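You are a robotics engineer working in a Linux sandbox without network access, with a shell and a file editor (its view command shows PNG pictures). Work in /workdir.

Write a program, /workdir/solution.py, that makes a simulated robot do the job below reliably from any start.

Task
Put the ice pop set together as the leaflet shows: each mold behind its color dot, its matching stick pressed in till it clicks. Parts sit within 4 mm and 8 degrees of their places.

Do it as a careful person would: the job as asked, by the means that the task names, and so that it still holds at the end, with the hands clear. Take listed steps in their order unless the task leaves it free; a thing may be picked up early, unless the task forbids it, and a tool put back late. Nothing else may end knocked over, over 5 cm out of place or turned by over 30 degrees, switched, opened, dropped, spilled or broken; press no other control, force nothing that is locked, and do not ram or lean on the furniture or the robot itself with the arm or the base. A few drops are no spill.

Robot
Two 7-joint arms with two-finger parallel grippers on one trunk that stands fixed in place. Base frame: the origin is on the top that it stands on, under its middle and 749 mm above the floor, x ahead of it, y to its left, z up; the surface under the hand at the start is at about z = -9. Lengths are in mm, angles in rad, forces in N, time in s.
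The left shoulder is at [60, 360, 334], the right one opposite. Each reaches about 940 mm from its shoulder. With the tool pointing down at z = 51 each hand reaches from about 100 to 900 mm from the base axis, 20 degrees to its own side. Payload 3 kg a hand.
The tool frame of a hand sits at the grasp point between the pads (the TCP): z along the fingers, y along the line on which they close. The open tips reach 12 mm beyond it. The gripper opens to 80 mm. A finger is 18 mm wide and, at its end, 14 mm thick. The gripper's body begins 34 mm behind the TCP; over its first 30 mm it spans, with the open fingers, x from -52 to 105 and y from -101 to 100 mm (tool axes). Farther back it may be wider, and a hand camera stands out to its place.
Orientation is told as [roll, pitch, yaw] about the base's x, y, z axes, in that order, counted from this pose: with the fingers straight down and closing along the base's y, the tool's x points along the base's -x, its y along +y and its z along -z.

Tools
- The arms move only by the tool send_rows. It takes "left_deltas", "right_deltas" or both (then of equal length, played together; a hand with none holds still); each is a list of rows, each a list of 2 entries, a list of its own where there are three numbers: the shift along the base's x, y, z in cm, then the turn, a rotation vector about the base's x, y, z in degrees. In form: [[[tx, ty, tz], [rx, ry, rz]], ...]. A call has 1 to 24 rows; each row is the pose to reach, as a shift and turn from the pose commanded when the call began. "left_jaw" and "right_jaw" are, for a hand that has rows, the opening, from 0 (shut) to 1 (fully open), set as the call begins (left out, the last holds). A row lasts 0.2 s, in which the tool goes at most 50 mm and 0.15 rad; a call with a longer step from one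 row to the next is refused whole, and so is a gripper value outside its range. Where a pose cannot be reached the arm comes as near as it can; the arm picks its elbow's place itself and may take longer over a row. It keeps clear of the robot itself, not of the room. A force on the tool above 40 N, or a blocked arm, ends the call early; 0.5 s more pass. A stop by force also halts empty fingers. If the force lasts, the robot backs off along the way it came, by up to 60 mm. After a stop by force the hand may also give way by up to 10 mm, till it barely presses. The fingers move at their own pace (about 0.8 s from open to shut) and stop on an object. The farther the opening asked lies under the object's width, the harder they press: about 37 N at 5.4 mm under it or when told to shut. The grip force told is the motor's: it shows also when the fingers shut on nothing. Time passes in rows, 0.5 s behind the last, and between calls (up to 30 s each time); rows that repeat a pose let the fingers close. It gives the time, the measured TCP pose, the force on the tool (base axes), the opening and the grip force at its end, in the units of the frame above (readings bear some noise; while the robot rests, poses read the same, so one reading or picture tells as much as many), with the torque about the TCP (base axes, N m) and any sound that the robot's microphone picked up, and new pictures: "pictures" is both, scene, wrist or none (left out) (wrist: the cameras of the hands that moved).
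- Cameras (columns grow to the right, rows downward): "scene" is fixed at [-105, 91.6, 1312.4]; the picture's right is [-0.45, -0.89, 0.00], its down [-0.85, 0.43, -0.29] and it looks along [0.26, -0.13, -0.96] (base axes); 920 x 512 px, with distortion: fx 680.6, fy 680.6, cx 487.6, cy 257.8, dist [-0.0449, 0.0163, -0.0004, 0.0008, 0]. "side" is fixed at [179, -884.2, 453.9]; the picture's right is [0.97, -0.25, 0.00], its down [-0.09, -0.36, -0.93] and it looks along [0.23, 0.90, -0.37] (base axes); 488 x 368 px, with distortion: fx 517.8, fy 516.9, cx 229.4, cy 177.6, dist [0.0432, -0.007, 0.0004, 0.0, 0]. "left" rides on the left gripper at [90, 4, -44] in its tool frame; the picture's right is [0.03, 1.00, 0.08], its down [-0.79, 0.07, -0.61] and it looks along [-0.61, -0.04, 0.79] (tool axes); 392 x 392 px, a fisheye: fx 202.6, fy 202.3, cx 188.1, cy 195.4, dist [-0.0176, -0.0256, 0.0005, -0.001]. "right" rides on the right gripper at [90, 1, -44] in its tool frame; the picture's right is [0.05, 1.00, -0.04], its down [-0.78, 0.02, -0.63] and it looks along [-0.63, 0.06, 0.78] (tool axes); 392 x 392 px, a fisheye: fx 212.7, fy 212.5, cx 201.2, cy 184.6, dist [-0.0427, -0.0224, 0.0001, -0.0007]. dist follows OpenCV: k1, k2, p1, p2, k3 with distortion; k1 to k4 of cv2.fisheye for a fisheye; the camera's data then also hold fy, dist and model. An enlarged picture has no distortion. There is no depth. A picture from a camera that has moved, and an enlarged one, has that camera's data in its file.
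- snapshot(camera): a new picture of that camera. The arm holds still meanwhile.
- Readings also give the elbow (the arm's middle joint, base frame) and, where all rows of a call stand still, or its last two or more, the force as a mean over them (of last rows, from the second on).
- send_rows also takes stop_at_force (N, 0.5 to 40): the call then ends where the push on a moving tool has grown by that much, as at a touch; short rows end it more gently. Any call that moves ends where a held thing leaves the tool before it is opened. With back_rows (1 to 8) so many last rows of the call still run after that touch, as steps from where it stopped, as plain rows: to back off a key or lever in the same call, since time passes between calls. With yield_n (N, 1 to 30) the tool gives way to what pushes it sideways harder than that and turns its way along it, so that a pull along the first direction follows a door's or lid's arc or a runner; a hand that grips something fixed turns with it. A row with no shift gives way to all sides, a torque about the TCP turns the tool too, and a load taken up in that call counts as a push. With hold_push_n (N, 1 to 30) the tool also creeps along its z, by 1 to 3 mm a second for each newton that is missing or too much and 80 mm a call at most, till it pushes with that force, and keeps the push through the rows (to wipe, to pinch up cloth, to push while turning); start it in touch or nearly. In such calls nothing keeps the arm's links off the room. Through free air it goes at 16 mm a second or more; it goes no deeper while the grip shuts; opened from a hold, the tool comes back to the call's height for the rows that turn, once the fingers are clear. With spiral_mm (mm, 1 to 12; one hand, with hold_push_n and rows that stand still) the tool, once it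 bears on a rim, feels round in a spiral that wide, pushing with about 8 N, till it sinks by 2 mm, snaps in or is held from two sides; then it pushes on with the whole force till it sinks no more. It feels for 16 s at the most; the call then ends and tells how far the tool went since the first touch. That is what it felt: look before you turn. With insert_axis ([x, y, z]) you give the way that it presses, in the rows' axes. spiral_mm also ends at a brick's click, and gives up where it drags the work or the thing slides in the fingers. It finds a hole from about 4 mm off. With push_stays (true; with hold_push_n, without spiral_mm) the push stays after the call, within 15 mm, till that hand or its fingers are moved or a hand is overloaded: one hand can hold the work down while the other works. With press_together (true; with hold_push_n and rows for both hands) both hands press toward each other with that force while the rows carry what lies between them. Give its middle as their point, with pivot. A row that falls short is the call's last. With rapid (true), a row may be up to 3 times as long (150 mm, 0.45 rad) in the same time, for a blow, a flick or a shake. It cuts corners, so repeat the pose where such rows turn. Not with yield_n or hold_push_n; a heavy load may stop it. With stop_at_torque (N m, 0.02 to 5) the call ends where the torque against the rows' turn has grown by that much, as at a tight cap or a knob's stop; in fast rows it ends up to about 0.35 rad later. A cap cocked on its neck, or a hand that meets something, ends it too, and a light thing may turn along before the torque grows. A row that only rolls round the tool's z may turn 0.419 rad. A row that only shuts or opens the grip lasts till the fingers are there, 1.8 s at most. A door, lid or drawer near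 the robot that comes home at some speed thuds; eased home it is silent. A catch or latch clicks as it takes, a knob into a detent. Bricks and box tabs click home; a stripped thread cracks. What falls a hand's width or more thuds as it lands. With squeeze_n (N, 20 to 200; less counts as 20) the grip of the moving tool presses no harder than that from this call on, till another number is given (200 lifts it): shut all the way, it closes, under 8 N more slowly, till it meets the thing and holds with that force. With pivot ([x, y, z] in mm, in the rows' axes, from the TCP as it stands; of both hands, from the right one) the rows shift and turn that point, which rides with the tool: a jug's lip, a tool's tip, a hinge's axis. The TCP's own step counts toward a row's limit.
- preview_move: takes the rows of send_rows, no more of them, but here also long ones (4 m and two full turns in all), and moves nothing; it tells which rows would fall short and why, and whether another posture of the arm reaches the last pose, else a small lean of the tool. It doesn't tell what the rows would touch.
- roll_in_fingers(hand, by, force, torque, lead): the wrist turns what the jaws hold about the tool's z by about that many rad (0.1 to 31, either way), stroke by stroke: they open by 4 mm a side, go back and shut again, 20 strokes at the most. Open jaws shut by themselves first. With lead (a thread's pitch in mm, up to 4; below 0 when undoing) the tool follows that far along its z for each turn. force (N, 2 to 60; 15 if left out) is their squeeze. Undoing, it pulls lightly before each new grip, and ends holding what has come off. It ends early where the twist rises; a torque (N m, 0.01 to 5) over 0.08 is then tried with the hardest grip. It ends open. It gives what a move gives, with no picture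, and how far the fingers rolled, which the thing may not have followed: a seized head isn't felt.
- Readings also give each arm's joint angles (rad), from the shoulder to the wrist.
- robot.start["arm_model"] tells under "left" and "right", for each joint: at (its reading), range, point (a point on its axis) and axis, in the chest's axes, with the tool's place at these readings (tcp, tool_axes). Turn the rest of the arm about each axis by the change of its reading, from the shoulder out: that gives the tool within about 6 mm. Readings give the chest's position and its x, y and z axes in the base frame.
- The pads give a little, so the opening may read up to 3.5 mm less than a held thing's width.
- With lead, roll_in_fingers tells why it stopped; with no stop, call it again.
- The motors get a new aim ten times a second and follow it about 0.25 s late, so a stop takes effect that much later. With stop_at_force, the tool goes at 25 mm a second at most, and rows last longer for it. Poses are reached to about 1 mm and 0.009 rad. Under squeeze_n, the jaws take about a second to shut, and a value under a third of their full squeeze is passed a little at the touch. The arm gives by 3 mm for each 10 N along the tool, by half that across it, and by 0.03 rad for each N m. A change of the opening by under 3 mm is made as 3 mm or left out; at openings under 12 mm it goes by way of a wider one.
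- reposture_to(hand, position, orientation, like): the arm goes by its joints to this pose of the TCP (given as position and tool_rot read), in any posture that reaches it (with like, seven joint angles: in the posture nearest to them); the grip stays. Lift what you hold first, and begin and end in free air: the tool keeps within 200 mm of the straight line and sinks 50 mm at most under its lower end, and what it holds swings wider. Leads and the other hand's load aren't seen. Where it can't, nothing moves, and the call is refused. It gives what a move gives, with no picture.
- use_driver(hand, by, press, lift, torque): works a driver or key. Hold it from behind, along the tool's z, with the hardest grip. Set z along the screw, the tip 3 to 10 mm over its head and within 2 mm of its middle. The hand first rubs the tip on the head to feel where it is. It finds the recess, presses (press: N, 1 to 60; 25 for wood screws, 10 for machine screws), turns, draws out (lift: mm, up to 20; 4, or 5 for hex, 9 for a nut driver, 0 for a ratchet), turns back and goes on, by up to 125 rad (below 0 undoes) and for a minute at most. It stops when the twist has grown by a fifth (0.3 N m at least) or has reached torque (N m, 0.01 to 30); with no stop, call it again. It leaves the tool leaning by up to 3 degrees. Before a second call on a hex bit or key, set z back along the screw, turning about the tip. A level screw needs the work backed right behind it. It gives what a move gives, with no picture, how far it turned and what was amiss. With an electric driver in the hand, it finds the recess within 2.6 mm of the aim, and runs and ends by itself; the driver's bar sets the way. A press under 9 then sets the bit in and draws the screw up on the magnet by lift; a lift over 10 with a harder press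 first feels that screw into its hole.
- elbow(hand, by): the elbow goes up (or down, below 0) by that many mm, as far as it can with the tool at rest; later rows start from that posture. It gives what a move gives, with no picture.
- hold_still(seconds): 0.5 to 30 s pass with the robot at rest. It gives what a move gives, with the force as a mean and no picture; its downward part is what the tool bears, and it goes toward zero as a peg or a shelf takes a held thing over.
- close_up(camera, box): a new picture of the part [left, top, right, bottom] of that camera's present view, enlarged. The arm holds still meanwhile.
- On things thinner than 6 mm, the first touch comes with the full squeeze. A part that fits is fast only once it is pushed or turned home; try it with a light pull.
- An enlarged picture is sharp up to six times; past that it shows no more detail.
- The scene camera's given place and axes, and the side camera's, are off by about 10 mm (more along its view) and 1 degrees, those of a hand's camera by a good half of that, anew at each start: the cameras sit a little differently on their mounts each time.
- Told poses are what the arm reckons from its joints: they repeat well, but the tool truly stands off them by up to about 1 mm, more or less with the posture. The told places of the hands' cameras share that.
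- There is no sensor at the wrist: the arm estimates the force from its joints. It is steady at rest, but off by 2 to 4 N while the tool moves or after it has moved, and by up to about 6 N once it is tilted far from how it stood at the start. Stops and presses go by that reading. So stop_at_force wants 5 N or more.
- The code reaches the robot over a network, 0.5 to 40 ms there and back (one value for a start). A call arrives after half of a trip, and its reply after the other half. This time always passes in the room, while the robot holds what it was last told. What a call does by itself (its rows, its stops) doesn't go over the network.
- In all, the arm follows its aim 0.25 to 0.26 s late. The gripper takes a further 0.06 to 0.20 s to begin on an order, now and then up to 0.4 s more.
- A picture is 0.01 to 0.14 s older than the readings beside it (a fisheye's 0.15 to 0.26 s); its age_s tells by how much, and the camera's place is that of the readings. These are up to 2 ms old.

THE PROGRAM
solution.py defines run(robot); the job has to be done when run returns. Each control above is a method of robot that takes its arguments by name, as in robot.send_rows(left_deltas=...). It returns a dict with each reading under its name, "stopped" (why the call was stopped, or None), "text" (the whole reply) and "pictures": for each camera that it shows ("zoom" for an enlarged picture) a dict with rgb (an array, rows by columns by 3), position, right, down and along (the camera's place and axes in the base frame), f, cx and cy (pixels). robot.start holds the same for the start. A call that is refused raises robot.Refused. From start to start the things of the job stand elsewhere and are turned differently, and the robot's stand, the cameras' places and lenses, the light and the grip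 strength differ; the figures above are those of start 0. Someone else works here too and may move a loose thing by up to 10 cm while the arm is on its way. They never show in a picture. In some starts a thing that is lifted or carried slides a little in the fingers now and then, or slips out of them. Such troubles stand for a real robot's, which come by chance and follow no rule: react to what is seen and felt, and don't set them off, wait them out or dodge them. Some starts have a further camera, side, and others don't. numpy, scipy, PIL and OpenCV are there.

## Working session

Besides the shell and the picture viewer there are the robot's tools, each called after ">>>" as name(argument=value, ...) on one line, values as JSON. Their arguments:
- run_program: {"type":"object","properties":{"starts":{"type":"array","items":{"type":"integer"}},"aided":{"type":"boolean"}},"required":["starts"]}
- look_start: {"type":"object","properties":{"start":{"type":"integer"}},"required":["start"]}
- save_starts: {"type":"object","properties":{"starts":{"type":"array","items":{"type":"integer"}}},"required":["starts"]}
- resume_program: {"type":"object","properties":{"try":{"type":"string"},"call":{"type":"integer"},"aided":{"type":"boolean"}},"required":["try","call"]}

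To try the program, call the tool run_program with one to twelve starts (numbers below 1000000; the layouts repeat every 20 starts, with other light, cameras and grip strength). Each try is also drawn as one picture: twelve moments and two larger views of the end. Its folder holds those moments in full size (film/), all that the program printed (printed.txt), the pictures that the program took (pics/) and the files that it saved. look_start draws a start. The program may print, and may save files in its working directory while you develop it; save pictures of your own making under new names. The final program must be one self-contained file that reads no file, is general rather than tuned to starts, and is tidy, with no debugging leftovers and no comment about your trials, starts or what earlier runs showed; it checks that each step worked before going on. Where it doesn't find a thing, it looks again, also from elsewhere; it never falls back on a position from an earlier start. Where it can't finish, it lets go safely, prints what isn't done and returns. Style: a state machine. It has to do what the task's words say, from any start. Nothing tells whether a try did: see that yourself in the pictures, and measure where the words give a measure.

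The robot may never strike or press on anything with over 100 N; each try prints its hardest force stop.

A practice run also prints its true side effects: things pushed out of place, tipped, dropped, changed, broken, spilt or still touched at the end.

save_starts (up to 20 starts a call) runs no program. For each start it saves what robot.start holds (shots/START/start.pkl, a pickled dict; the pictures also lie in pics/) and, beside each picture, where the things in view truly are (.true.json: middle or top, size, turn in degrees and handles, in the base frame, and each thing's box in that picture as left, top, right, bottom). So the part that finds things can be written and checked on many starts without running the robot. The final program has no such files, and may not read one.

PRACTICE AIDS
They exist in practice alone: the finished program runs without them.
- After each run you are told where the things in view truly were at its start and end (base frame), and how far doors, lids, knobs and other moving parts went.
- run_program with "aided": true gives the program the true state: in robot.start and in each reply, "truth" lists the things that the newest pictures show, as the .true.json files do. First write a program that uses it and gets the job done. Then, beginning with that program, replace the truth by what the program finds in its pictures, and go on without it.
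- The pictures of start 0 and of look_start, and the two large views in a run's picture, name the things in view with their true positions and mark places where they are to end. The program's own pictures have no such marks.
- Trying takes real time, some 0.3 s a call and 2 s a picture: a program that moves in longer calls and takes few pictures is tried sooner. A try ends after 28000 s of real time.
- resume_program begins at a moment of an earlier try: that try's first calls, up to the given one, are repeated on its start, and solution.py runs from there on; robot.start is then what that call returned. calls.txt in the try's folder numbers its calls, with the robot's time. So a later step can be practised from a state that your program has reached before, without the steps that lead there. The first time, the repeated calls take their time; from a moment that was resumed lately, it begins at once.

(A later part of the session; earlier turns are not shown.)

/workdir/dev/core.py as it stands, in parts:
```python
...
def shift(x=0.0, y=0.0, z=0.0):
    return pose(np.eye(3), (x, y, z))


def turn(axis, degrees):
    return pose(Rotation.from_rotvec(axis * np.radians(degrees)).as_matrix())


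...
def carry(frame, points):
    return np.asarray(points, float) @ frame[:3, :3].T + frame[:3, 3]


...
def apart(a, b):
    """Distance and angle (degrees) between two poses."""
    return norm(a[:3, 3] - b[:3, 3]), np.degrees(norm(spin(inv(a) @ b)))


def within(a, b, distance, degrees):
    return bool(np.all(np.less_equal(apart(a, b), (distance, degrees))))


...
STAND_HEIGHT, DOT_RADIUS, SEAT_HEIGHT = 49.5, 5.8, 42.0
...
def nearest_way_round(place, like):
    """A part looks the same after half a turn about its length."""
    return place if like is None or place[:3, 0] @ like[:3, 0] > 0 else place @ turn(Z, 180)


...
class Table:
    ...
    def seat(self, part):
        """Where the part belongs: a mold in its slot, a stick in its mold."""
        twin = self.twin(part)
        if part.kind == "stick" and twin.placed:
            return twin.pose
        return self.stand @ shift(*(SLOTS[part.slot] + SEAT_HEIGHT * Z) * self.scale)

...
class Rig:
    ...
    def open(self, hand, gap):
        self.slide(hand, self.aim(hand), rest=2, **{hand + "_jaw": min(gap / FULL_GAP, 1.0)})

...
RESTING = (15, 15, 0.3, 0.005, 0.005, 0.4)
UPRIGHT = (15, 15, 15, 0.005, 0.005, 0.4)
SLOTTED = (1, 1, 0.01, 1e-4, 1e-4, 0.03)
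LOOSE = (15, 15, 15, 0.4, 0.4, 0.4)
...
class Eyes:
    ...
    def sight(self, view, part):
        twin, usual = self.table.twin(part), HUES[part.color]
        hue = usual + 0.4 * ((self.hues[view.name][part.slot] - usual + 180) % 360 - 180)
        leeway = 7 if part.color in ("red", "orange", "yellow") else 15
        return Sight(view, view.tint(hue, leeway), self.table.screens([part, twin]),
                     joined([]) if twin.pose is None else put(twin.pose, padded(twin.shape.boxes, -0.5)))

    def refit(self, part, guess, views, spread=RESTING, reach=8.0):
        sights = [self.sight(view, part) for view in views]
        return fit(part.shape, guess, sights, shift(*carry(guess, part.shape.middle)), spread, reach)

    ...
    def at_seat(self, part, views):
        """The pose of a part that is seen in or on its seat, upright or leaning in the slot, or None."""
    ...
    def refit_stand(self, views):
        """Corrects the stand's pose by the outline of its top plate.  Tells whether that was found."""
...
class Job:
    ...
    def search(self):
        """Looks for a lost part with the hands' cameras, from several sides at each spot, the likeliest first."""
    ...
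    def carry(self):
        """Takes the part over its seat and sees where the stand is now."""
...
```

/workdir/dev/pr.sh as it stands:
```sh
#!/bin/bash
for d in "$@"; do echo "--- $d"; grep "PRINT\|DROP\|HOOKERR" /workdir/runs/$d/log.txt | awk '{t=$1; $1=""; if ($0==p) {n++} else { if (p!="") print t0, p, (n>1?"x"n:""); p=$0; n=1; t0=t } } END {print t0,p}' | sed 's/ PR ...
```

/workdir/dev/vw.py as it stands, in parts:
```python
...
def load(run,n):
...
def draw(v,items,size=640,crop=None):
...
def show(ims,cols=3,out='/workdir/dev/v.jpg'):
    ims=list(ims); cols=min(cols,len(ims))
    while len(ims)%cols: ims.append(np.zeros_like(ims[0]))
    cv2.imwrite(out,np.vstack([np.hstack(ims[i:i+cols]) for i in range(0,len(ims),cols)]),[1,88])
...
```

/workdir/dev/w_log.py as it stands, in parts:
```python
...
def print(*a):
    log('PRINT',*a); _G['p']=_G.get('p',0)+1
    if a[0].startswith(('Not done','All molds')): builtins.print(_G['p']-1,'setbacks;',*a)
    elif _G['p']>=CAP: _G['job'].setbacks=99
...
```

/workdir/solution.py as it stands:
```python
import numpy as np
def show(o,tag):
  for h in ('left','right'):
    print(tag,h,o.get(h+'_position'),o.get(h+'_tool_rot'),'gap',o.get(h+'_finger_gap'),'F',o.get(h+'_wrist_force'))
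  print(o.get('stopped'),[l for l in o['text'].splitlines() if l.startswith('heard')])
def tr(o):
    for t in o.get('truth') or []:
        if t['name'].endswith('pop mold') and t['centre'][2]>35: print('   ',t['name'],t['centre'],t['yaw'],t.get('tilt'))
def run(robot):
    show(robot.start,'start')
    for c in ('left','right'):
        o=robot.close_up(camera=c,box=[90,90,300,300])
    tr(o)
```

>>> resume_program(try="037_start119", call=326, aided=true)

```text
start 119: the program ran to its end; ended at 555 s after 2 calls; force stops 0; side effects: ip mold green is still touched; picture: runs/040_start119/film.png
truly, at the start (base frame, mm): ice pop stand middle [402.0, -37.0, 23.0], turned 92.0 degrees; red ice pop mold middle [262.0, 248.0, 14.0], turned 92.0 degrees; orange ice pop mold middle [256.0, 167.0, 14.0], turned -96.0 degrees; yellow ice pop mold middle [400.0, 344.0, 14.0], turned -58.0 degrees; green ice pop mold middle [405.0, 166.0, 14.0], turned -127.0 degrees; blue ice pop mold middle [402.0, 253.0, 14.0], turned 88.0 degrees; purple ice pop mold middle [259.0, 334.0, 14.0], turned 92.0 degrees; red ice pop stick middle [296.0, -301.0, 64.0], turned -84.0 degrees; orange ice pop stick middle [390.0, -364.0, 64.0], turned -84.0 degrees; yellow ice pop stick middle [382.0, -291.0, 64.0], turned 112.0 degrees; green ice pop stick middle [288.0, -228.0, 64.0], turned 96.0 degrees; blue ice pop stick middle [304.0, -374.0, 64.0], turned -68.0 degrees; purple ice pop stick middle [374.0, -218.0, 64.0], turned 101.0 degrees; mold tray middle [326.0, 250.0, 4.0], turned -88.0 degrees; leaflet middle [595.0, -15.0, 130.0], turned -89.0 degrees; bamboo drying board middle [339.0, -296.0, 32.0], turned -84.0 degrees
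truly, at the end (base frame, mm): ice pop stand middle [402.0, -37.0, 23.0], turned 92.0 degrees; red ice pop mold middle [370.0, -110.0, 48.0], turned 92.0 degrees; orange ice pop mold middle [368.0, -38.0, 48.0], turned 91.0 degrees; yellow ice pop mold middle [366.0, 33.0, 48.0], turned 91.0 degrees; green ice pop mold middle [438.0, -107.0, 50.0], turned 90.0 degrees; blue ice pop mold middle [436.0, -36.0, 48.0], turned 92.0 degrees; purple ice pop mold middle [259.0, 334.0, 14.0], turned 92.0 degrees; red ice pop stick middle [296.0, -301.0, 64.0], turned -84.0 degrees; orange ice pop stick middle [390.0, -364.0, 64.0], turned -84.0 degrees; yellow ice pop stick middle [382.0, -291.0, 64.0], turned 112.0 degrees; green ice pop stick middle [288.0, -228.0, 64.0], turned 96.0 degrees; blue ice pop stick middle [304.0, -374.0, 64.0], turned -68.0 degrees; purple ice pop stick middle [374.0, -218.0, 64.0], turned 101.0 degrees; leaflet middle [595.0, -15.0, 130.0], turned -89.0 degrees; bamboo drying board middle [339.0, -296.0, 32.0], turned -84.0 degrees; mold tray middle [326.0, 250.0, 4.0], turned -88.0 degrees
start left [554.1, 0.4, 310.0] [0.0, -0.277, -2.352] gap 79.9 F [1.4, 3.5, -0.8]
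start right [436.1, -106.6, 85.1] [0.056, 0.059, 1.599] gap 28.9 F [-0.5, 0.5, 1.8]
None []
    red ice pop mold [370.0, -110.0, 48.0] 92.0 0
    orange ice pop mold [368.0, -38.0, 48.0] 91.0 0
    yellow ice pop mold [366.0, 33.0, 48.0] 91.0 0
    green ice pop mold [438.0, -107.0, 50.0] 90.0 1
    blue ice pop mold [436.0, -36.0, 48.0] 92.0 0
```

>>> resume_program(try="037_start119", call=244, aided=true)

```text
start 119: the program ran to its end; ended at 409 s after 2 calls; force stops 0; side effects: none; picture: runs/041_start119/film.png
truly, at the start (base frame, mm): ice pop stand middle [402.0, -37.0, 23.0], turned 92.0 degrees; red ice pop mold middle [262.0, 248.0, 14.0], turned 92.0 degrees; orange ice pop mold middle [256.0, 167.0, 14.0], turned -96.0 degrees; yellow ice pop mold middle [400.0, 344.0, 14.0], turned -58.0 degrees; green ice pop mold middle [405.0, 166.0, 14.0], turned -127.0 degrees; blue ice pop mold middle [402.0, 253.0, 14.0], turned 88.0 degrees; purple ice pop mold middle [259.0, 334.0, 14.0], turned 92.0 degrees; red ice pop stick middle [296.0, -301.0, 64.0], turned -84.0 degrees; orange ice pop stick middle [390.0, -364.0, 64.0], turned -84.0 degrees; yellow ice pop stick middle [382.0, -291.0, 64.0], turned 112.0 degrees; green ice pop stick middle [288.0, -228.0, 64.0], turned 96.0 degrees; blue ice pop stick middle [304.0, -374.0, 64.0], turned -68.0 degrees; purple ice pop stick middle [374.0, -218.0, 64.0], turned 101.0 degrees; mold tray middle [326.0, 250.0, 4.0], turned -88.0 degrees; leaflet middle [595.0, -15.0, 130.0], turned -89.0 degrees; bamboo drying board middle [339.0, -296.0, 32.0], turned -84.0 degrees
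truly, at the end (base frame, mm): ice pop stand middle [402.0, -37.0, 23.0], turned 92.0 degrees; red ice pop mold middle [371.0, -109.0, 48.0], turned 92.0 degrees; orange ice pop mold middle [369.0, -38.0, 48.0], turned 91.0 degrees; yellow ice pop mold middle [366.0, 33.0, 48.0], turned 91.0 degrees; green ice pop mold middle [438.0, -107.0, 48.0], turned 92.0 degrees; blue ice pop mold middle [402.0, 253.0, 14.0], turned 88.0 degrees; purple ice pop mold middle [259.0, 334.0, 14.0], turned 92.0 degrees; red ice pop stick middle [296.0, -301.0, 64.0], turned -84.0 degrees; orange ice pop stick middle [390.0, -364.0, 64.0], turned -84.0 degrees; yellow ice pop stick middle [382.0, -291.0, 64.0], turned 112.0 degrees; green ice pop stick middle [288.0, -228.0, 64.0], turned 96.0 degrees; blue ice pop stick middle [304.0, -374.0, 64.0], turned -68.0 degrees; purple ice pop stick middle [374.0, -218.0, 64.0], turned 101.0 degrees; leaflet middle [595.0, -15.0, 130.0], turned -89.0 degrees; bamboo drying board middle [339.0, -296.0, 32.0], turned -84.0 degrees; mold tray middle [326.0, 250.0, 4.0], turned -88.0 degrees
start left [553.7, -0.1, 310.2] [-0.002, -0.281, -2.358] gap 79.9 F [-0.7, 0.6, -0.4]
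start right [437.8, -107.4, 198.7] [-0.004, -0.009, 1.602] gap 53.4 F [0.2, 0.9, 0.2]
None []
    red ice pop mold [371.0, -109.0, 48.0] 92.0 0
    orange ice pop mold [369.0, -38.0, 48.0] 91.0 0
    yellow ice pop mold [366.0, 33.0, 48.0] 91.0 0
    green ice pop mold [438.0, -107.0, 48.0] 92.0 0
```

```bash
cd /workdir; grep -l "doesn't sit right" runs/*/log.txt runs/*/printed.txt; cat dev/w_molds.py; cat dev/src/f_parts.py; dev/build.sh dev/w_log.py dev/w_molds.py
```

```text
runs/013_start9/log.txt
runs/020_start46/log.txt
runs/021_start46/log.txt
runs/021_start51/log.txt
runs/022_start44/log.txt
runs/022_start49/log.txt
runs/022_start51/log.txt
runs/023_start71/log.txt
runs/027_start93/log.txt
runs/027_start95/log.txt
runs/037_start112/printed.txt
runs/037_start119/printed.txt
runs/038_start128/printed.txt

_choose=Job.choose
def _c(self):
    if all(p.placed for p in self.table.parts[:6]): return State.FINISH
    return _choose(self)
Job.choose=_c
# ---------------------------------------------------------------- finding the parts

def outline(view, pieces, count=160):
    """Points on the visible silhouette of convex pieces, and their outward normals in the picture."""
    polygons = []
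    for piece in pieces:
        pixels = view.pixels(piece)
        order = cv2.convexHull(pixels.astype(np.float32), returnPoints=False)[:, 0]
        order = np.r_[order, order[0]]
        edges = np.diff(pixels[order], axis=0)
        run = np.r_[0, np.cumsum(norm(edges, axis=1))]
        polygons.append((piece[order], pixels[order[1:]], unit(edges[:, ::-1] * (1, -1)), run))
    spacing = sum(polygon[3][-1] for polygon in polygons) / count
    points, normals = [], []
    for own, (loop, _, outward, run) in enumerate(polygons):
        at = np.arange(spacing / 2, run[-1], spacing)
        spots = np.column_stack([np.interp(at, run, loop[:, axis]) for axis in range(3)])
        pixels = view.pixels(spots)
        keep = np.ones(len(at), bool)
        for other, (_, rim, facing_out, _) in enumerate(polygons):
            if other != own:
                keep &= (pixels @ facing_out.T > (rim * facing_out).sum(1)).any(1)
        points.append(spots[keep])
        normals.append(outward[np.searchsorted(run, at) - 1][keep])
    return np.concatenate(points), np.concatenate(normals)


@dataclass
class Sight:
    """A view, an image of it in which one thing is bright, and boxes of what may hide the thing or blend with it."""
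    view: View
    image: np.ndarray
    screens: np.ndarray
    alike: np.ndarray


def edge_misses(sight, pieces, reach):
    """Along the silhouette: its points, the way out, how far off the image's edge lies (mm) and how sharp it is."""
    view = sight.view
    points, normals = outline(view, pieces)
    pixels = view.pixels(points)
    shown = (view.covers(pixels, 4) & ~hidden(view.eye, points, joined([view.blinds, sight.screens]))
             & ~hidden(view.eye, 3 * points - 2 * view.eye, sight.alike))
    points, normals, pixels = points[shown], normals[shown], pixels[shown]
    if not shown.any():
        return points, points, np.zeros(0), np.zeros(0)
    grain = view.depth(points) / view.focal
    pitch = np.maximum(reach / 8 / grain, 0.7)

    def across(image, steps):
        return sample(image, pixels[:, None] + (normals * pitch[:, None])[:, None] * steps[..., None])

    profile = across(sight.image, np.arange(-10.5, 11))
    means = (profile[:, :-2] + profile[:, 1:-1] + profile[:, 2:]) / 3
    drop = means[:, :-3] - means[:, 3:]
    steps = np.arange(-8, 9)
    best = (drop * (1 - 0.5 * (steps / 8) ** 2)).argmax(1)
    # The edge lies where the colors of its two sides are mixed half and half.
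    place = steps[best]
    for _ in range(2):
        colors = across(view.rgb, place[:, None] + np.arange(-4.5, 5))
        colors -= colors[:, -2:].mean(1, keepdims=True)
        contrast = colors[:, :2].mean(1, keepdims=True)
        shares = (colors[:, 2:-2] * contrast).sum(2) / ((contrast ** 2).sum(2) + 1)
        place = place + np.clip(shares, 0, 1).sum(1) - 3
    slant = (normals * (pixels - view.middle)).sum(1, keepdims=True) / view.focal
    outward = np.hstack([normals, -slant]) @ view.camera[:3, :3].T
    return points, outward, place * pitch * grain, drop[np.arange(len(best)), best]


def fit(shape, guess, sights, frame, spread, reach, fewest=15):
    """Refines a pose till the silhouette meets the edges.  Gives the pose and the share of the silhouette that does.

    `spread` tells how far the pose may shift and turn along the axes of `frame`, `reach` how far off an edge
    is looked for, and `fewest` how many points of the silhouette have to be in sight.
    """
    moved, spread, support = np.zeros(6), np.array(spread), 0.0
    grain = max(sight.view.depth(guess[:3, 3]) / sight.view.focal for sight in sights)
    for span in np.r_[reach, np.geomspace(reach, 2, 8)]:
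        place = frame @ nudge(moved) @ inv(frame) @ guess
        pieces = [carry(place, piece) for piece in shape.pieces]
        points, outward, misses, sharpness = map(np.concatenate, zip(*(edge_misses(s, pieces, span) for s in sights)))
        if len(points) < fewest:
            return guess, 0.0
        outward = outward @ frame[:3, :3]
        effect = np.hstack([outward, np.cross(carry(inv(frame), points) - moved[:3], outward)])
        step = np.zeros(6)
        for slack in (span, span / 2, span / 2.5):
            weights = 0.5 * ramp(sharpness, 0.04, 0.25) / (1 + ((misses - effect @ step) / slack) ** 2) ** 2
            step = np.linalg.solve(effect.T @ (effect * weights[:, None]) + np.diag(spread ** -2.0),
                                   effect.T @ (weights * misses) - moved / spread ** 2)
        moved += step
        support = np.mean(ramp(abs(misses - effect @ step) - grain / 2, 1.5, 0.5) * ramp(sharpness, 0.03, 0.1))
    return frame @ nudge(moved) @ inv(frame) @ guess, support


PATCH_PITCH, PATCH_SIZE = 2.0, 80


@dataclass
class Patch:
    """A patch of color as it falls on a level plane from the camera's eye, cut out round its middle."""
    eye: np.ndarray
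    middle: np.ndarray
    mask: np.ndarray

    def match(self, pieces):
        """How well the pieces' silhouette covers the patch, and the shift that lays it there."""
        flats = [self.eye + (piece - self.eye) * (self.middle - self.eye)[2] / (piece - self.eye)[:, 2:]
                 for piece in pieces]
        canvas = np.zeros_like(self.mask)
        for flat in flats:
            cells = (flat - self.middle)[:, 1::-1] / PATCH_PITCH + (PATCH_SIZE - 1) / 2
            cv2.fillConvexPoly(canvas, cv2.convexHull(np.round(cells).astype(np.int32)), 1.0)
        moments = cv2.moments(canvas + 1e-6)
        centre = np.array([moments["m10"], moments["m01"]]) / moments["m00"]
        canvas = cv2.getRectSubPix(canvas, canvas.shape, centre)
        offset = ((PATCH_SIZE - 1) / 2 - centre[::-1]) * PATCH_PITCH
        return np.minimum(canvas, self.mask).sum() / np.maximum(canvas, self.mask).sum(), offset


def find_patches(sight, centre, reach, decoys):
    """The patches of about a part's size within reach of `centre`, the sharpest first, but for those on the decoys."""
    view = sight.view
    span = np.arange(-reach, reach, PATCH_PITCH)
    pixels = view.pixels((grid(span, span, [0]) + centre).reshape(len(span), len(span), 3))
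    top = sample(sight.image, pixels) * view.covers(pixels)
    for points in (corners([decoy]) for decoy in decoys):
        rays = points - view.eye
        flat = view.eye + rays * (centre - view.eye)[2] / np.minimum(rays[:, 2:], -20)
        cv2.fillConvexPoly(top, cv2.convexHull(np.int32((flat - centre + reach)[:, 1::-1] / PATCH_PITCH)), 0.0)
    window = np.ones((3, 3), np.uint8)
    contrast = cv2.morphologyEx(top, cv2.MORPH_GRADIENT, window)
    found = []
    for level in (0.15, 0.3, 0.45, 0.57, 0.67, 0.75, 0.82):
        solid = ndimage.binary_fill_holes(top > level).astype(np.uint8)
        count, labels, stats, middles = cv2.connectedComponentsWithStats(solid, connectivity=4)
        rims = solid > cv2.erode(solid, window)
        for label in range(1, count):
            area = stats[label, 4] * PATCH_PITCH ** 2
            if 500 < area < 9000 and np.mean(top[labels == label] > level) > 0.6:
                sharpness = np.percentile(contrast[rims & (labels == label)], 25)
                middle = centre + np.r_[middles[label, ::-1] * PATCH_PITCH - reach, 0]
                if sharpness > 0.12:
                    mask = cv2.getRectSubPix((labels == label).astype(np.float32), (PATCH_SIZE,) * 2, middles[label])
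                    found.append((sharpness, Patch(view.eye, middle, mask)))
    patches = []
    for _, patch in sorted(found, key=lambda entry: -entry[0]):
        if not any(norm(patch.middle - other.middle) < 4 and 0.75 < patch.mask.sum() / other.mask.sum() < 1.33
                   for other in patches):
            patches.append(patch)
    return patches


def crossing(patches):
    """The point nearest to the sight lines of the patches, and how far off the worst of them passes."""
    across = [np.eye(3) - np.outer(*[unit(patch.middle - patch.eye)] * 2) for patch in patches]
    point = np.linalg.lstsq(sum(across), sum(a @ patch.eye for a, patch in zip(across, patches)), rcond=None)[0]
    return point, max(norm(a @ (point - patch.eye)) for a, patch in zip(across, patches))


def guess_poses(shape, patches, places):
    """(Overlap, pose) for each of the poses, shifted to where it makes these patches, one for each view."""
    guesses = []
    for place in places:
        middle = carry(place, shape.middle)
        if len(patches) > 1:
            spot = crossing(patches)[0]
        else:
            ray = patches[0].middle - patches[0].eye
            spot = patches[0].eye + ray * (middle - patches[0].eye)[2] / ray[2]
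        place = shift(*(spot - middle)) @ place
        scores, offsets = zip(*(patch.match([carry(place, piece) for piece in shape.pieces]) for patch in patches))
        guesses.append((np.mean(scores), shift(*np.mean(offsets, axis=0)) @ place))
    return guesses


def find_panel(view, rim, guess, reach, swivel, stretch=0.0):
    """The level pose and scale of a flat four-cornered panel that is paler than what lies round it, and its score."""
    sides = np.roll(rim, -1, 0) - rim
    spots = (rim + np.linspace(0.08, 0.92, 14)[:, None, None] * sides).reshape(-1, 3)
    outward = np.tile(unit(np.roll(sides, 1, 0)), (14, 1))
    radius = norm(sides, axis=1).max() / 2
    image = view.paleness()
    best = (-np.inf, guess, 1.0)
    spans = reach, np.radians(swivel) * radius, stretch * radius
    for pitch in (12, 5, 2):
        _, start, size = best
        shifts, turns, growths = (pitch * np.arange(-(span // pitch), span // pitch + 1) for span in spans)
        shifts = grid(shifts, shifts, [0])
        blurred = cv2.GaussianBlur(image, (0, 0), pitch / 4 * view.focal / view.depth(start[:3, 3]))
        for arc, growth in itertools.product(turns, growths):
            frame, scale = start @ turn(Z, np.degrees(arc / radius)), size + growth / radius
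            inner, outer = (view.pixels(carry(frame, spots * scale + way * outward) + shifts[:, None])
                            for way in (-pitch, pitch))
            steps = np.maximum(np.tanh((sample(blurred, inner) - sample(blurred, outer)) / 0.08), -0.3)
            scores = (steps * view.covers(outer)).mean(1)
            if scores.max() > best[0]:
                best = scores.max(), shift(*shifts[scores.argmax()]) @ frame, scale
        spans = [min(span, 1.3 * pitch) for span in spans]
        best = (best[0] if pitch == 2 else -np.inf), *best[1:]
    return best
```

>>> run_program(starts=[119,112,128], aided=true)

```text
start 119: the program ran to its end; ended at 775 s after 411 calls; force stops 0; side effects: none; picture: runs/042_start119/film.png
truly, at the start (base frame, mm): ice pop stand middle [402.0, -37.0, 23.0], turned 92.0 degrees; red ice pop mold middle [262.0, 248.0, 14.0], turned 92.0 degrees; orange ice pop mold middle [256.0, 167.0, 14.0], turned -96.0 degrees; yellow ice pop mold middle [400.0, 344.0, 14.0], turned -58.0 degrees; green ice pop mold middle [405.0, 166.0, 14.0], turned -127.0 degrees; blue ice pop mold middle [402.0, 253.0, 14.0], turned 88.0 degrees; purple ice pop mold middle [259.0, 334.0, 14.0], turned 92.0 degrees; red ice pop stick middle [296.0, -301.0, 64.0], turned -84.0 degrees; orange ice pop stick middle [390.0, -364.0, 64.0], turned -84.0 degrees; yellow ice pop stick middle [382.0, -291.0, 64.0], turned 112.0 degrees; green ice pop stick middle [288.0, -228.0, 64.0], turned 96.0 degrees; blue ice pop stick middle [304.0, -374.0, 64.0], turned -68.0 degrees; purple ice pop stick middle [374.0, -218.0, 64.0], turned 101.0 degrees; mold tray middle [326.0, 250.0, 4.0], turned -88.0 degrees; leaflet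 middle [595.0, -15.0, 130.0], turned -89.0 degrees; bamboo drying board middle [339.0, -296.0, 32.0], turned -84.0 degrees
truly, at the end (base frame, mm): ice pop stand middle [402.0, -37.0, 23.0], turned 92.0 degrees; red ice pop mold middle [370.0, -110.0, 48.0], turned 92.0 degrees; orange ice pop mold middle [368.0, -38.0, 48.0], turned 91.0 degrees; yellow ice pop mold middle [366.0, 33.0, 48.0], turned 91.0 degrees; green ice pop mold middle [438.0, -107.0, 48.0], turned 92.0 degrees; blue ice pop mold middle [436.0, -36.0, 48.0], turned 92.0 degrees; purple ice pop mold middle [433.0, 36.0, 48.0], turned 92.0 degrees; red ice pop stick middle [296.0, -301.0, 64.0], turned -84.0 degrees; orange ice pop stick middle [390.0, -364.0, 64.0], turned -84.0 degrees; yellow ice pop stick middle [382.0, -291.0, 64.0], turned 112.0 degrees; green ice pop stick middle [288.0, -228.0, 64.0], turned 96.0 degrees; blue ice pop stick middle [304.0, -374.0, 64.0], turned -68.0 degrees; purple ice pop stick middle [374.0, -218.0, 64.0], turned 101.0 degrees; bamboo drying board middle [339.0, -296.0, 32.0], turned -84.0 degrees
1 setbacks; Not done: yellow stick, orange stick, red stick, purple stick, blue stick, green stick.

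start 112: the program ran to its end; ended at 573 s after 360 calls; force stops 0; side effects: none; picture: runs/042_start112/film.png
truly, at the start (base frame, mm): ice pop stand middle [361.0, -81.0, 21.0], turned -75.0 degrees; red ice pop mold middle [249.0, 171.0, 12.0], turned 98.0 degrees; orange ice pop mold middle [359.0, 187.0, 12.0], turned 82.0 degrees; yellow ice pop mold middle [350.0, 256.0, 12.0], turned -92.0 degrees; green ice pop mold middle [245.0, 94.0, 12.0], turned 96.0 degrees; blue ice pop mold middle [370.0, 105.0, 12.0], turned -74.0 degrees; purple ice pop mold middle [238.0, 250.0, 12.0], turned 98.0 degrees; red ice pop stick middle [387.0, -281.0, 62.0], turned -88.0 degrees; orange ice pop stick middle [407.0, -351.0, 62.0], turned 106.0 degrees; yellow ice pop stick middle [427.0, -421.0, 62.0], turned 96.0 degrees; green ice pop stick middle [325.0, -375.0, 62.0], turned 88.0 degrees; blue ice pop stick middle [345.0, -445.0, 62.0], turned -84.0 degrees; purple ice pop stick middle [304.0, -305.0, 62.0], turned 106.0 degrees; leaflet middle [593.0, -93.0, 128.0], turned -81.0 degrees; bamboo drying board middle [366.0, -363.0, 30.0], turned -74.0 degrees; mold tray middle [308.0, 179.0, 3.0], turned -82.0 degrees
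truly, at the end (base frame, mm): ice pop stand middle [362.0, -81.0, 21.0], turned -75.0 degrees; red ice pop mold middle [376.0, -4.0, 46.0], turned 105.0 degrees; orange ice pop mold middle [394.0, -72.0, 46.0], turned 104.0 degrees; yellow ice pop mold middle [412.0, -140.0, 46.0], turned 105.0 degrees; green ice pop mold middle [313.0, -21.0, 46.0], turned 105.0 degrees; blue ice pop mold middle [331.0, -90.0, 46.0], turned 105.0 degrees; purple ice pop mold middle [347.0, -156.0, 46.0], turned 105.0 degrees; red ice pop stick middle [387.0, -281.0, 62.0], turned -88.0 degrees; orange ice pop stick middle [407.0, -351.0, 62.0], turned 106.0 degrees; yellow ice pop stick middle [427.0, -421.0, 62.0], turned 96.0 degrees; green ice pop stick middle [325.0, -375.0, 62.0], turned 88.0 degrees; blue ice pop stick middle [345.0, -445.0, 62.0], turned -84.0 degrees; purple ice pop stick middle [304.0, -305.0, 62.0], turned 106.0 degrees; bamboo drying board middle [366.0, -363.0, 30.0], turned -74.0 degrees
0 setbacks; Not done: yellow stick, orange stick, red stick, purple stick, blue stick, green stick.

start 128: the program ran to its end; ended at 588 s after 390 calls; force stops 0; side effects: none; picture: runs/042_start128/film.png
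truly, at the start (base frame, mm): ice pop stand middle [326.0, 2.0, 19.0], turned 179.0 degrees; red ice pop mold middle [312.0, 272.0, 10.0], turned 86.0 degrees; orange ice pop mold middle [422.0, 332.0, 10.0], turned 112.0 degrees; yellow ice pop mold middle [428.0, 195.0, 10.0], turned -90.0 degrees; green ice pop mold middle [307.0, 175.0, 10.0], turned 89.0 degrees; blue ice pop mold middle [427.0, 263.0, 10.0], turned 101.0 degrees; purple ice pop mold middle [318.0, 350.0, 10.0], turned 86.0 degrees; red ice pop stick middle [240.0, -336.0, 60.0], turned -120.0 degrees; orange ice pop stick middle [360.0, -219.0, 60.0], turned 59.0 degrees; yellow ice pop stick middle [259.0, -266.0, 60.0], turned -105.0 degrees; green ice pop stick middle [278.0, -197.0, 60.0], turned 89.0 degrees; blue ice pop stick middle [341.0, -289.0, 60.0], turned -102.0 degrees; purple ice pop stick middle [322.0, -359.0, 60.0], turned 80.0 degrees; leaflet middle [593.0, -47.0, 127.0], turned -93.0 degrees; bamboo drying board middle [300.0, -278.0, 28.0], turned -105.0 degrees; mold tray middle [370.0, 268.0, 1.0], turned -94.0 degrees
truly, at the end (base frame, mm): ice pop stand middle [326.0, 2.0, 19.0], turned 179.0 degrees; red ice pop mold middle [396.0, -32.0, 44.0], turned 179.0 degrees; orange ice pop mold middle [325.0, -31.0, 44.0], turned -1.0 degrees; yellow ice pop mold middle [255.0, -29.0, 44.0], turned -2.0 degrees; green ice pop mold middle [398.0, 34.0, 44.0], turned -2.0 degrees; blue ice pop mold middle [327.0, 35.0, 44.0], turned -2.0 degrees; purple ice pop mold middle [257.0, 37.0, 44.0], turned -2.0 degrees; red ice pop stick middle [240.0, -336.0, 60.0], turned -120.0 degrees; orange ice pop stick middle [360.0, -219.0, 60.0], turned 59.0 degrees; yellow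 ice pop stick middle [259.0, -266.0, 60.0], turned -105.0 degrees; green ice pop stick middle [278.0, -197.0, 60.0], turned 89.0 degrees; blue ice pop stick middle [341.0, -289.0, 60.0], turned -102.0 degrees; purple ice pop stick middle [322.0, -359.0, 60.0], turned 80.0 degrees
1 setbacks; Not done: yellow stick, orange stick, red stick, purple stick, blue stick, green stick.
```

```bash
cd /workdir; cp dev/solution_037.py solution.py; dev/pr.sh 042_start119 042_start128; for r in 042_start119 042_start112 042_start128; do echo $r; grep -A4 "== CHECK" runs/$r/log.txt | grep "refit" | cut -c1-140; done; for r in 027_start93 027_start95 023_start71; do grep -B4 "doesn't sit right" runs/$r/log.txt | cut -c1-150; done
```

```text
--- 042_start119
408.9  green mold, check: the green mold doesn't sit right 
775.0  Not done: yellow stick, orange stick, red stick, purple stick, blue stick, green stick.
--- 042_start128
223.1  red mold, check: the red mold doesn't sit right 
587.6  Not done: yellow stick, orange stick, red stick, purple stick, blue stick, green stick.
042_start119
 138.7   refit yellow mold [25, 26] [0.94] [0.4 0.3] ERR [-0.1 -0.   0.3] tilt 0/0
 223.5   refit orange mold [37, 38] [0.95] [0.9 0.9] ERR [0.  0.1 0.3] tilt 0/0
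 313.5   refit red mold [49, 50] [0.96] [1.  0.3] ERR [-0.1  0.2 -0.2] tilt 0/0
 408.9   refit green mold [61, 62] [0.63] [5.7 2.9] ERR [-2.9 -2.8 -3.3] tilt 0/0
 408.9   refit green mold [61, 62] [0.71] [3.8 9. ] ERR [-4.2 -5.1 -2.4] tilt 7/0
 503.2   refit blue mold [77, 78] [0.95] [0.7 0.2] ERR [ 0.6 -0.1  0.3] tilt 0/0
 559.4   refit green mold [85, 86] [0.92] [0.6 0.5] ERR [-0.3 -0.4  0. ] tilt 0/0
 766.1   refit purple mold [99, 100] [0.91] [1.2 0.1] ERR [ 0.3  0.1 -0.3] tilt 0/0
042_start112
 149.8   refit red mold [25, 26] [0.94] [1.  0.6] ERR [-0.3  0.4  0. ] tilt 0/0
 219.7   refit yellow mold [37, 38] [0.96] [0.9 0. ] ERR [-0.4  0.1  0.1] tilt 0/0
 290.9   refit orange mold [49, 50] [0.85] [1.1 0.3] ERR [-0.  -0.9 -0.2] tilt 0/0
 367.2   refit blue mold [61, 62] [0.96] [1.8 0.4] ERR [-0.4  0.5 -0.8] tilt 0/0
 454.3   refit green mold [73, 74] [0.83] [1.3 0.6] ERR [-0.2 -0.2 -0.4] tilt 0/0
 562.3   refit purple mold [85, 86] [0.94] [0.8 0.6] ERR [-0.2 -0.4  0.2] tilt 0/0
042_start128
 137.7   refit orange mold [25, 26] [0.91] [0.1 0.1] ERR [0.5 0.4 1.2] tilt 0/0
 223.1   refit red mold [37, 38] [0.78] [2.4 0.4] ERR [ 0.3 -0.1 -1.1] tilt 0/0
 223.1   refit red mold [37, 38] [0.82] [0.7 9. ] ERR [-0.2 -6.4  1.6] tilt 9/0
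 274.6   refit red mold [49, 50] [0.96] [0.5 0.3] ERR [0.1 0.  1.2] tilt 0/0
 343.6   refit yellow mold [61, 62] [0.96] [0.6 0.7] ERR [0.1 0.4 1.1] tilt 0/0
 420.6   refit blue mold [73, 74] [0.95] [0.2 0.3] ERR [-0.1  0.4  1.3] tilt 0/0
 507.8   refit purple mold [85, 86] [0.97] [0.8 0.2] ERR [-0.3  0.1  1.1] tilt 0/0
 579.2   refit green mold [97, 98] [0.95] [0.5 0.5] ERR [-0.4 -0.   1.5] tilt 0/0
1147.9   stand 177 True [0.91] [ 316.  -153.5   49.5] 35.2 ('TRUE', [316.0, -154.0], 35.0)
1147.9   refit yellow stick [177, 178, 179, 180] [0.98] [2.3 1. ] ERR [ 0.4  0.3 -0.1] tilt 0/0
1147.9   refit orange stick [177, 178, 179, 180] [0.61] [9.5 0.9] ERR [-1.5  2.  -1.1] tilt 0/11
1147.9   refit orange stick [177, 178, 179, 180] [0.89] [ 9.  10.3] ERR [-0.7  0.5  0.1] tilt 10/11
1147.9 PRINT orange stick, inspect: the orange stick doesn't sit right
 852.4   stand 128 True [1.0] [277.8 -98.5  40.6] 150.6 ('TRUE', [278.0, -99.0], 150.0)
 852.4   refit purple mold [128, 129, 130, 131] [0.89] [1.3 0.5] ERR [ 0.2  0.1 -0.6] tilt 0/0
 852.4   refit blue mold [128, 129, 130, 131] [0.72] [8.5 0.4] ERR [ 4.2  7.2 -2.6] tilt 0/13
 852.4   refit blue mold [128, 129, 130, 131] [0.97] [ 9.3 15.1] ERR [-0.3 -1.  -0.6] tilt 15/13
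 852.4 PRINT blue mold, inspect: the blue mold doesn't sit right
 543.3     send left [ 429.4 -143.6  129.5] off [-0.1  0.3 -0.1] gap 27.7 F [-0.2 -0.4  0.4]   
 546.2     send left [ 429.6 -143.7   73.4] off [ 0.2  0.2 -0.2] gap 27.7 F [ 0.1 -1.7 -0.8]   
 550.1 == CHECK purple mold call 365
 550.1   refit purple mold [85, 86] [0.86] [1.9 7.1] 
 550.1 PRINT purple mold, check: the purple mold doesn't sit right
```

```bash
cd /workdir/dev; cat > t_chk.py <<'E'
import vw; from vw import *
ims=[]
for run,ns,name in (('042_start119',(61,62),'green mold'),('042_start128',(37,38),'red mold')):
    L=[load(run,n) for n in ns]; v,tb,e=L[0]; views=[l[0] for l in L]; p=tb.by[name]
    place=e.at_seat(p,views)
    for reach in (2,3,4,6):
        pl,s=e.refit(p,tb.seat(p),views,UPRIGHT,reach); print(name,reach,'UPRIGHT',round(s,2),np.array(apart(pl,tb.seat(p))))
        pl,s=e.refit(p,tb.seat(p),views,SLOTTED,reach); print(name,reach,'SLOTTED',round(s,2),np.array(apart(pl,tb.seat(p))))
    for v in views:
        ims.append(draw(v,[(p.shape,tb.seat(p),(0,0,0)),(p.shape,place,(255,255,0))],400))
        v.raw=np.repeat((np.clip(e.sight(v,p).image,0,1)*255).astype('u1')[...,None],3,2); ims.append(draw(v,[],400))
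show(ims,4)
E
python3 t_chk.py
```

```text
green mold 2 UPRIGHT 0.86 [0.58 1.06]
green mold 2 SLOTTED 0.86 [0.47 0.67]
green mold 3 UPRIGHT 0.86 [0.59 1.08]
green mold 3 SLOTTED 0.86 [0.47 0.67]
green mold 4 UPRIGHT 0.86 [0.59 1.06]
green mold 4 SLOTTED 0.86 [0.47 0.67]
green mold 6 UPRIGHT 0.63 [5.7  2.93]
green mold 6 SLOTTED 0.86 [0.47 0.66]
red mold 2 UPRIGHT 0.72 [0.72 0.48]
red mold 2 SLOTTED 0.76 [0.26 0.43]
red mold 3 UPRIGHT 0.79 [2.4  0.37]
red mold 3 SLOTTED 0.76 [0.26 0.43]
red mold 4 UPRIGHT 0.79 [2.38 0.36]
red mold 4 SLOTTED 0.76 [0.27 0.43]
red mold 6 UPRIGHT 0.78 [2.39 0.35]
red mold 6 SLOTTED 0.76 [0.28 0.44]
```

View /workdir/dev/v.jpg

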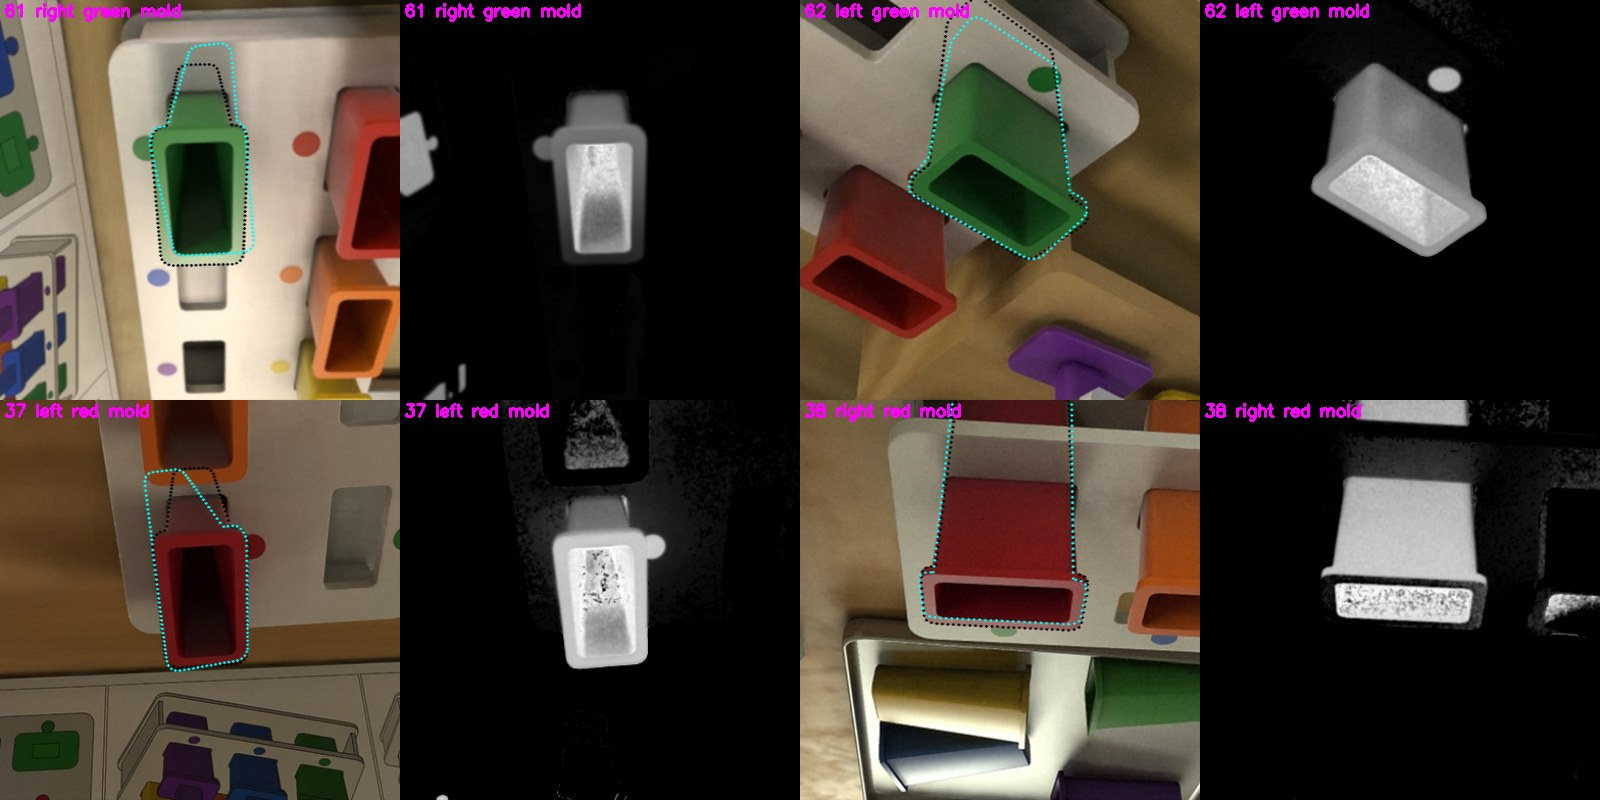

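```bash
cd /workdir/dev; cat > t_seat.py <<'E'
import vw,glob,re,os,ast; from vw import *
cases=[]
for f in sorted(glob.glob('/workdir/runs/0[1-9]*/log.txt')):
    run=f.split('/')[-2]
    if int(run[:3])<17: continue
    st=None; seen=set()
    for l in open(f):
        m=re.search(r'== (\w+)',l)
        if m: st=m[1]
        m=re.search(r'refit (\w+ \w+) (\[[\d, ]+\]).*ERR',l)
        if m and st in('CHECK','INSPECT') and (m[1],m[2]) not in seen:
            seen.add((m[1],m[2])); cases.append((run,m[1],ast.literal_eval(m[2]),st))
print(len(cases)); out=[]
k=int(sys.argv[1])
for run,name,ns,st in cases[k::2]:
    try: L=[load(run,n) for n in ns]
    except Exception as ex: continue
    v,tb,e=L[0]; views=[l[0] for l in L]; p=tb.by[name]
    if st=='INSPECT': e.refit_stand(views)
    t=v.d['truth'][f'{p.color} ice pop {p.kind}']; seat=tb.seat(p)
    off=norm(carry(seat,p.shape.middle)-t['centre'])
    pivot=shift(z=-SEAT_HEIGHT*tb.scale); res=[]
    for lean,spread in ((0,SLOTTED),(0,UPRIGHT),(0,LOOSE),(14,LOOSE),(-14,LOOSE)):
        g=seat@pivot@turn(X,lean)@inv(pivot)
        pl,s=e.refit(p,g,views,spread if len(views)>1 or spread is SLOTTED else RESTING,6)
        res.append((s,within(nearest_way_round(pl,seat),seat,5,7),*apart(pl,seat)))
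    out.append((run,name,ns,st,off,t['tilt'],res))
pickle.dump(out,open(f'/tmp/seat{k}.pkl','wb'))
E
export OMP_NUM_THREADS=1 OPENBLAS_NUM_THREADS=1; (python3 t_seat.py 0 & python3 t_seat.py 1; wait)
cat > t_seat2.py <<'E'
import pickle,numpy as np
D=pickle.load(open('/tmp/seat0.pkl','rb'))+pickle.load(open('/tmp/seat1.pkl','rb'))
def old(r):
    best=(0.5,False)
    for x,en in zip(r[1:],(0.8,.7,.7,.7)):
        if x[0]>best[0]: best=x
        if best[0]>en: break
    return best[1]
def new(r,m=0.08,en0=0.8):
    best=(0.5-m,False)
    for x,en in zip(r,(en0,0.8,.7,.7,.7)):
        if x[0]>best[0]+m: best=x
        if best[0]>en: break
    return best[1]
good=[d for d in D if d[4]<4 and d[5]<=5]; bad=[d for d in D if not(d[4]<4 and d[5]<=5)]
print(len(good),len(bad))
for f in (old,new):
    print(f.__name__,'good rejected',sum(not f(d[6]) for d in good),'bad accepted',sum(bool(f(d[6])) for d in bad))
for d in bad+[d for d in good if not old(d[6]) or not new(d[6]) or d[6][0][0]<0.75]:
    print(d[0],d[1],d[2],d[3],'off %.1f tilt %d'%d[4:6],old(d[6]),new(d[6]),[round(float(x[0]),2) for x in d[6]])
E
python3 t_seat2.py
```

```text
Still running in the background as job /tmp/bash_jobs.1000/4aa7068df624 (pid 13612).
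```

```bash
cat /tmp/bash_jobs.1000/4aa7068df624/stdout /tmp/bash_jobs.1000/4aa7068df624/stderr; ps aux | grep t_seat | head; ls -la /tmp/seat*; cd /workdir; grep -c "== CHECK" runs/0[1-4]*/log.txt | awk -F: '{s+=$2} END {print s}'
```

```text
agent    13949  0.0  0.0   4320  2680 ?        S    23:54   0:00 grep t_seat
1057ls: cannot access '/tmp/seat*': No such file or directory
```

```bash
sleep 420; cat /tmp/bash_jobs.1000/4aa7068df624/stdout /tmp/bash_jobs.1000/4aa7068df624/stderr; ps aux | grep t_seat | head -3; ls -la /tmp/seat*
```

```text
agent    14171  0.0  0.0   4320  2652 ?        S    00:12   0:00 grep t_seatls: cannot access '/tmp/seat*': No such file or directory
```

```bash
kill -- -$(cat /tmp/bash_jobs.1000/4aa7068df624/pid); cd /workdir/dev; sed -i 's/^cases=\[\]/core.mold_grasps=core.stick_grasps=lambda s:[]\ncases=[]/; s/^print(len(cases));/print(len(cases),flush=True);/' t_seat.py; export OMP_NUM_THREADS=1 OPENBLAS_NUM_THREADS=1; time (python3 t_seat.py 0 & python3 t_seat.py 1; wait); python3 t_seat2.py
```

```text
1177
1177
real	3m34.282s
user	6m59.085s
sys	0m2.185s
python3.13: can't open file '/workdir/dev/t_seat2.py': [Errno 2] No such file or directory
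```

```bash
cd /workdir/dev; cat > t_seat2.py <<'E'
import pickle,numpy as np
D=pickle.load(open('/tmp/seat0.pkl','rb'))+pickle.load(open('/tmp/seat1.pkl','rb'))
def old(r):
    best=(0.5,False)
    for x,en in zip(r[1:],(0.8,.7,.7,.7)):
        if x[0]>best[0]: best=x
        if best[0]>en: break
    return best[1]
def new(r,m=0.08,en0=0.8):
    best=(0.5-m,False)
    for x,en in zip(r,(en0,0.8,.7,.7,.7)):
        if x[0]>best[0]+m: best=x
        if best[0]>en: break
    return best[1]
good=[d for d in D if d[4]<4 and d[5]<=5]; bad=[d for d in D if not(d[4]<4 and d[5]<=5)]
print(len(good),len(bad))
for f in (old,new):
    print(f.__name__,'good rejected',sum(not f(d[6]) for d in good),'bad accepted',sum(bool(f(d[6])) for d in bad))
for d in bad+[d for d in good if not old(d[6]) or not new(d[6]) or d[6][0][0]<0.72]:
    print(d[0],d[1],d[2],d[3],'off %.1f tilt %d'%d[4:6],old(d[6]),new(d[6]),[round(float(x[0]),2) for x in d[6]])
E
python3 t_seat2.py | head -70
```

```text
1161 16
old good rejected 4 bad accepted 2
new good rejected 1 bad accepted 2
021_start46 blue mold [142, 143, 144, 145] INSPECT off 0.3 tilt 14 False False [0.47, 0.74, 0.96, 0.33, 0.96]
021_start51 red mold [157, 158, 159, 160] INSPECT off 0.8 tilt 14 False False [0.44, 0.82, 0.54, 0.19, 0.96]
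022_start49 green stick [306, 307] CHECK off 21.2 tilt 0 False False [0.2, 0.63, 0.44, 0.29, 0.0]
022_start49 yellow stick [695, 696, 697, 698] INSPECT off 9.3 tilt 14 False False [0.29, 0.69, 0.97, 0.14, 0.97]
022_start51 orange mold [140, 141, 142, 143] INSPECT off 0.8 tilt 11 False False [0.78, 0.81, 0.97, 0.25, 0.97]
022_start51 purple mold [175, 176, 177, 178] INSPECT off 1.4 tilt 9 False False [0.7, 0.78, 0.96, 0.96, 0.96]
027_start93 orange stick [177, 178, 179, 180] INSPECT off 6.9 tilt 11 False False [0.28, 0.61, 0.89, 0.24, 0.89]
027_start95 blue mold [128, 129, 130, 131] INSPECT off 1.0 tilt 13 False False [0.65, 0.72, 0.97, 0.97, 0.97]
017_start28 green stick [147, 148, 149, 150] INSPECT off 4.2 tilt 0 True True [0.73, 0.91, 0.9, 0.91, 0.9]
020_start46 purple mold [357, 358, 359, 360] INSPECT off 1.1 tilt 13 False False [0.33, 0.62, 0.82, 0.82, 0.24]
021_start40 orange mold [49, 50] CHECK off 18.0 tilt 88 False False [0.08, 0.22, 0.27, 0.26, 0.24]
022_start49 blue stick [272, 273] CHECK off 6.8 tilt 0 False False [0.64, 0.99, 0.99, 0.99, 0.69]
022_start49 green stick [294, 295] CHECK off 6.3 tilt 0 False False [0.74, 0.95, 0.92, 0.92, 0.23]
022_start49 orange stick [711, 712, 713, 714] INSPECT off 8.5 tilt 14 False False [0.23, 0.59, 0.94, 0.16, 0.94]
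022_start49 red stick [727, 728, 729, 730] INSPECT off 8.4 tilt 14 False False [0.15, 0.48, 0.88, 0.13, 0.89]
027_start93 blue mold [133, 134, 135, 136] INSPECT off 0.6 tilt 6 True True [0.84, 0.95, 0.97, 0.56, 0.97]
017_start39 yellow stick [101, 102] CHECK off 2.1 tilt 0 True True [0.7, 0.97, 0.96, 0.37, 0.32]
017_start39 red stick [121, 122] CHECK off 2.1 tilt 0 True True [0.69, 0.96, 0.96, 0.96, 0.96]
020_start58 red stick [181, 182] CHECK off 2.3 tilt 0 True True [0.69, 0.99, 0.99, 0.99, 0.99]
021_start44 yellow stick [160, 161, 162, 163] INSPECT off 2.2 tilt 0 True True [0.55, 0.88, 0.87, 0.87, 0.52]
021_start44 green stick [269, 270] CHECK off 1.5 tilt 0 True True [0.68, 0.97, 0.97, 0.97, 0.97]
021_start58 purple stick [199, 200] CHECK off 2.4 tilt 0 True True [0.67, 0.98, 0.98, 0.98, 0.98]
022_start44 yellow stick [160, 161, 162, 163] INSPECT off 2.2 tilt 0 True True [0.57, 0.9, 0.89, 0.89, 0.54]
022_start44 red mold [175, 176, 177, 178] INSPECT off 1.8 tilt 1 False True [0.85, 0.78, 0.86, 0.86, 0.85]
022_start49 red stick [741, 742] CHECK off 2.3 tilt 0 True True [0.6, 0.99, 0.99, 0.99, 0.99]
025_start80 green mold [140, 141] CHECK off 1.0 tilt 0 True True [0.68, 0.78, 0.82, 0.82, 0.82]
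025_start87 green stick [164, 165] CHECK off 1.8 tilt 0 True True [0.66, 0.97, 0.96, 0.96, 0.98]
027_start88 purple stick [164, 165] CHECK off 2.3 tilt 0 True True [0.68, 0.97, 0.97, 0.99, 0.97]
031_start100 green stick [156, 157] CHECK off 2.4 tilt 0 True True [0.71, 0.95, 0.94, 0.94, 0.94]
042_start119 green mold [61, 62] CHECK off 0.8 tilt 0 False True [0.86, 0.63, 0.71, 0.71, 0.71]
020_start58 green stick [211, 212] CHECK off 2.2 tilt 0 True True [0.71, 0.99, 0.99, 0.99, 0.98]
021_start44 yellow stick [247, 248, 249, 250] INSPECT off 2.4 tilt 0 True True [0.55, 0.89, 0.88, 0.88, 0.56]
021_start44 yellow stick [290, 291, 292, 293] INSPECT off 2.4 tilt 0 True True [0.58, 0.88, 0.87, 0.88, 0.55]
022_start49 green mold [477, 478, 479, 480] INSPECT off 1.0 tilt 0 False False [0.42, 0.68, 0.73, 0.73, 0.74]
042_start128 red mold [37, 38] CHECK off 1.3 tilt 0 False True [0.76, 0.78, 0.82, 0.8, 0.81]
```

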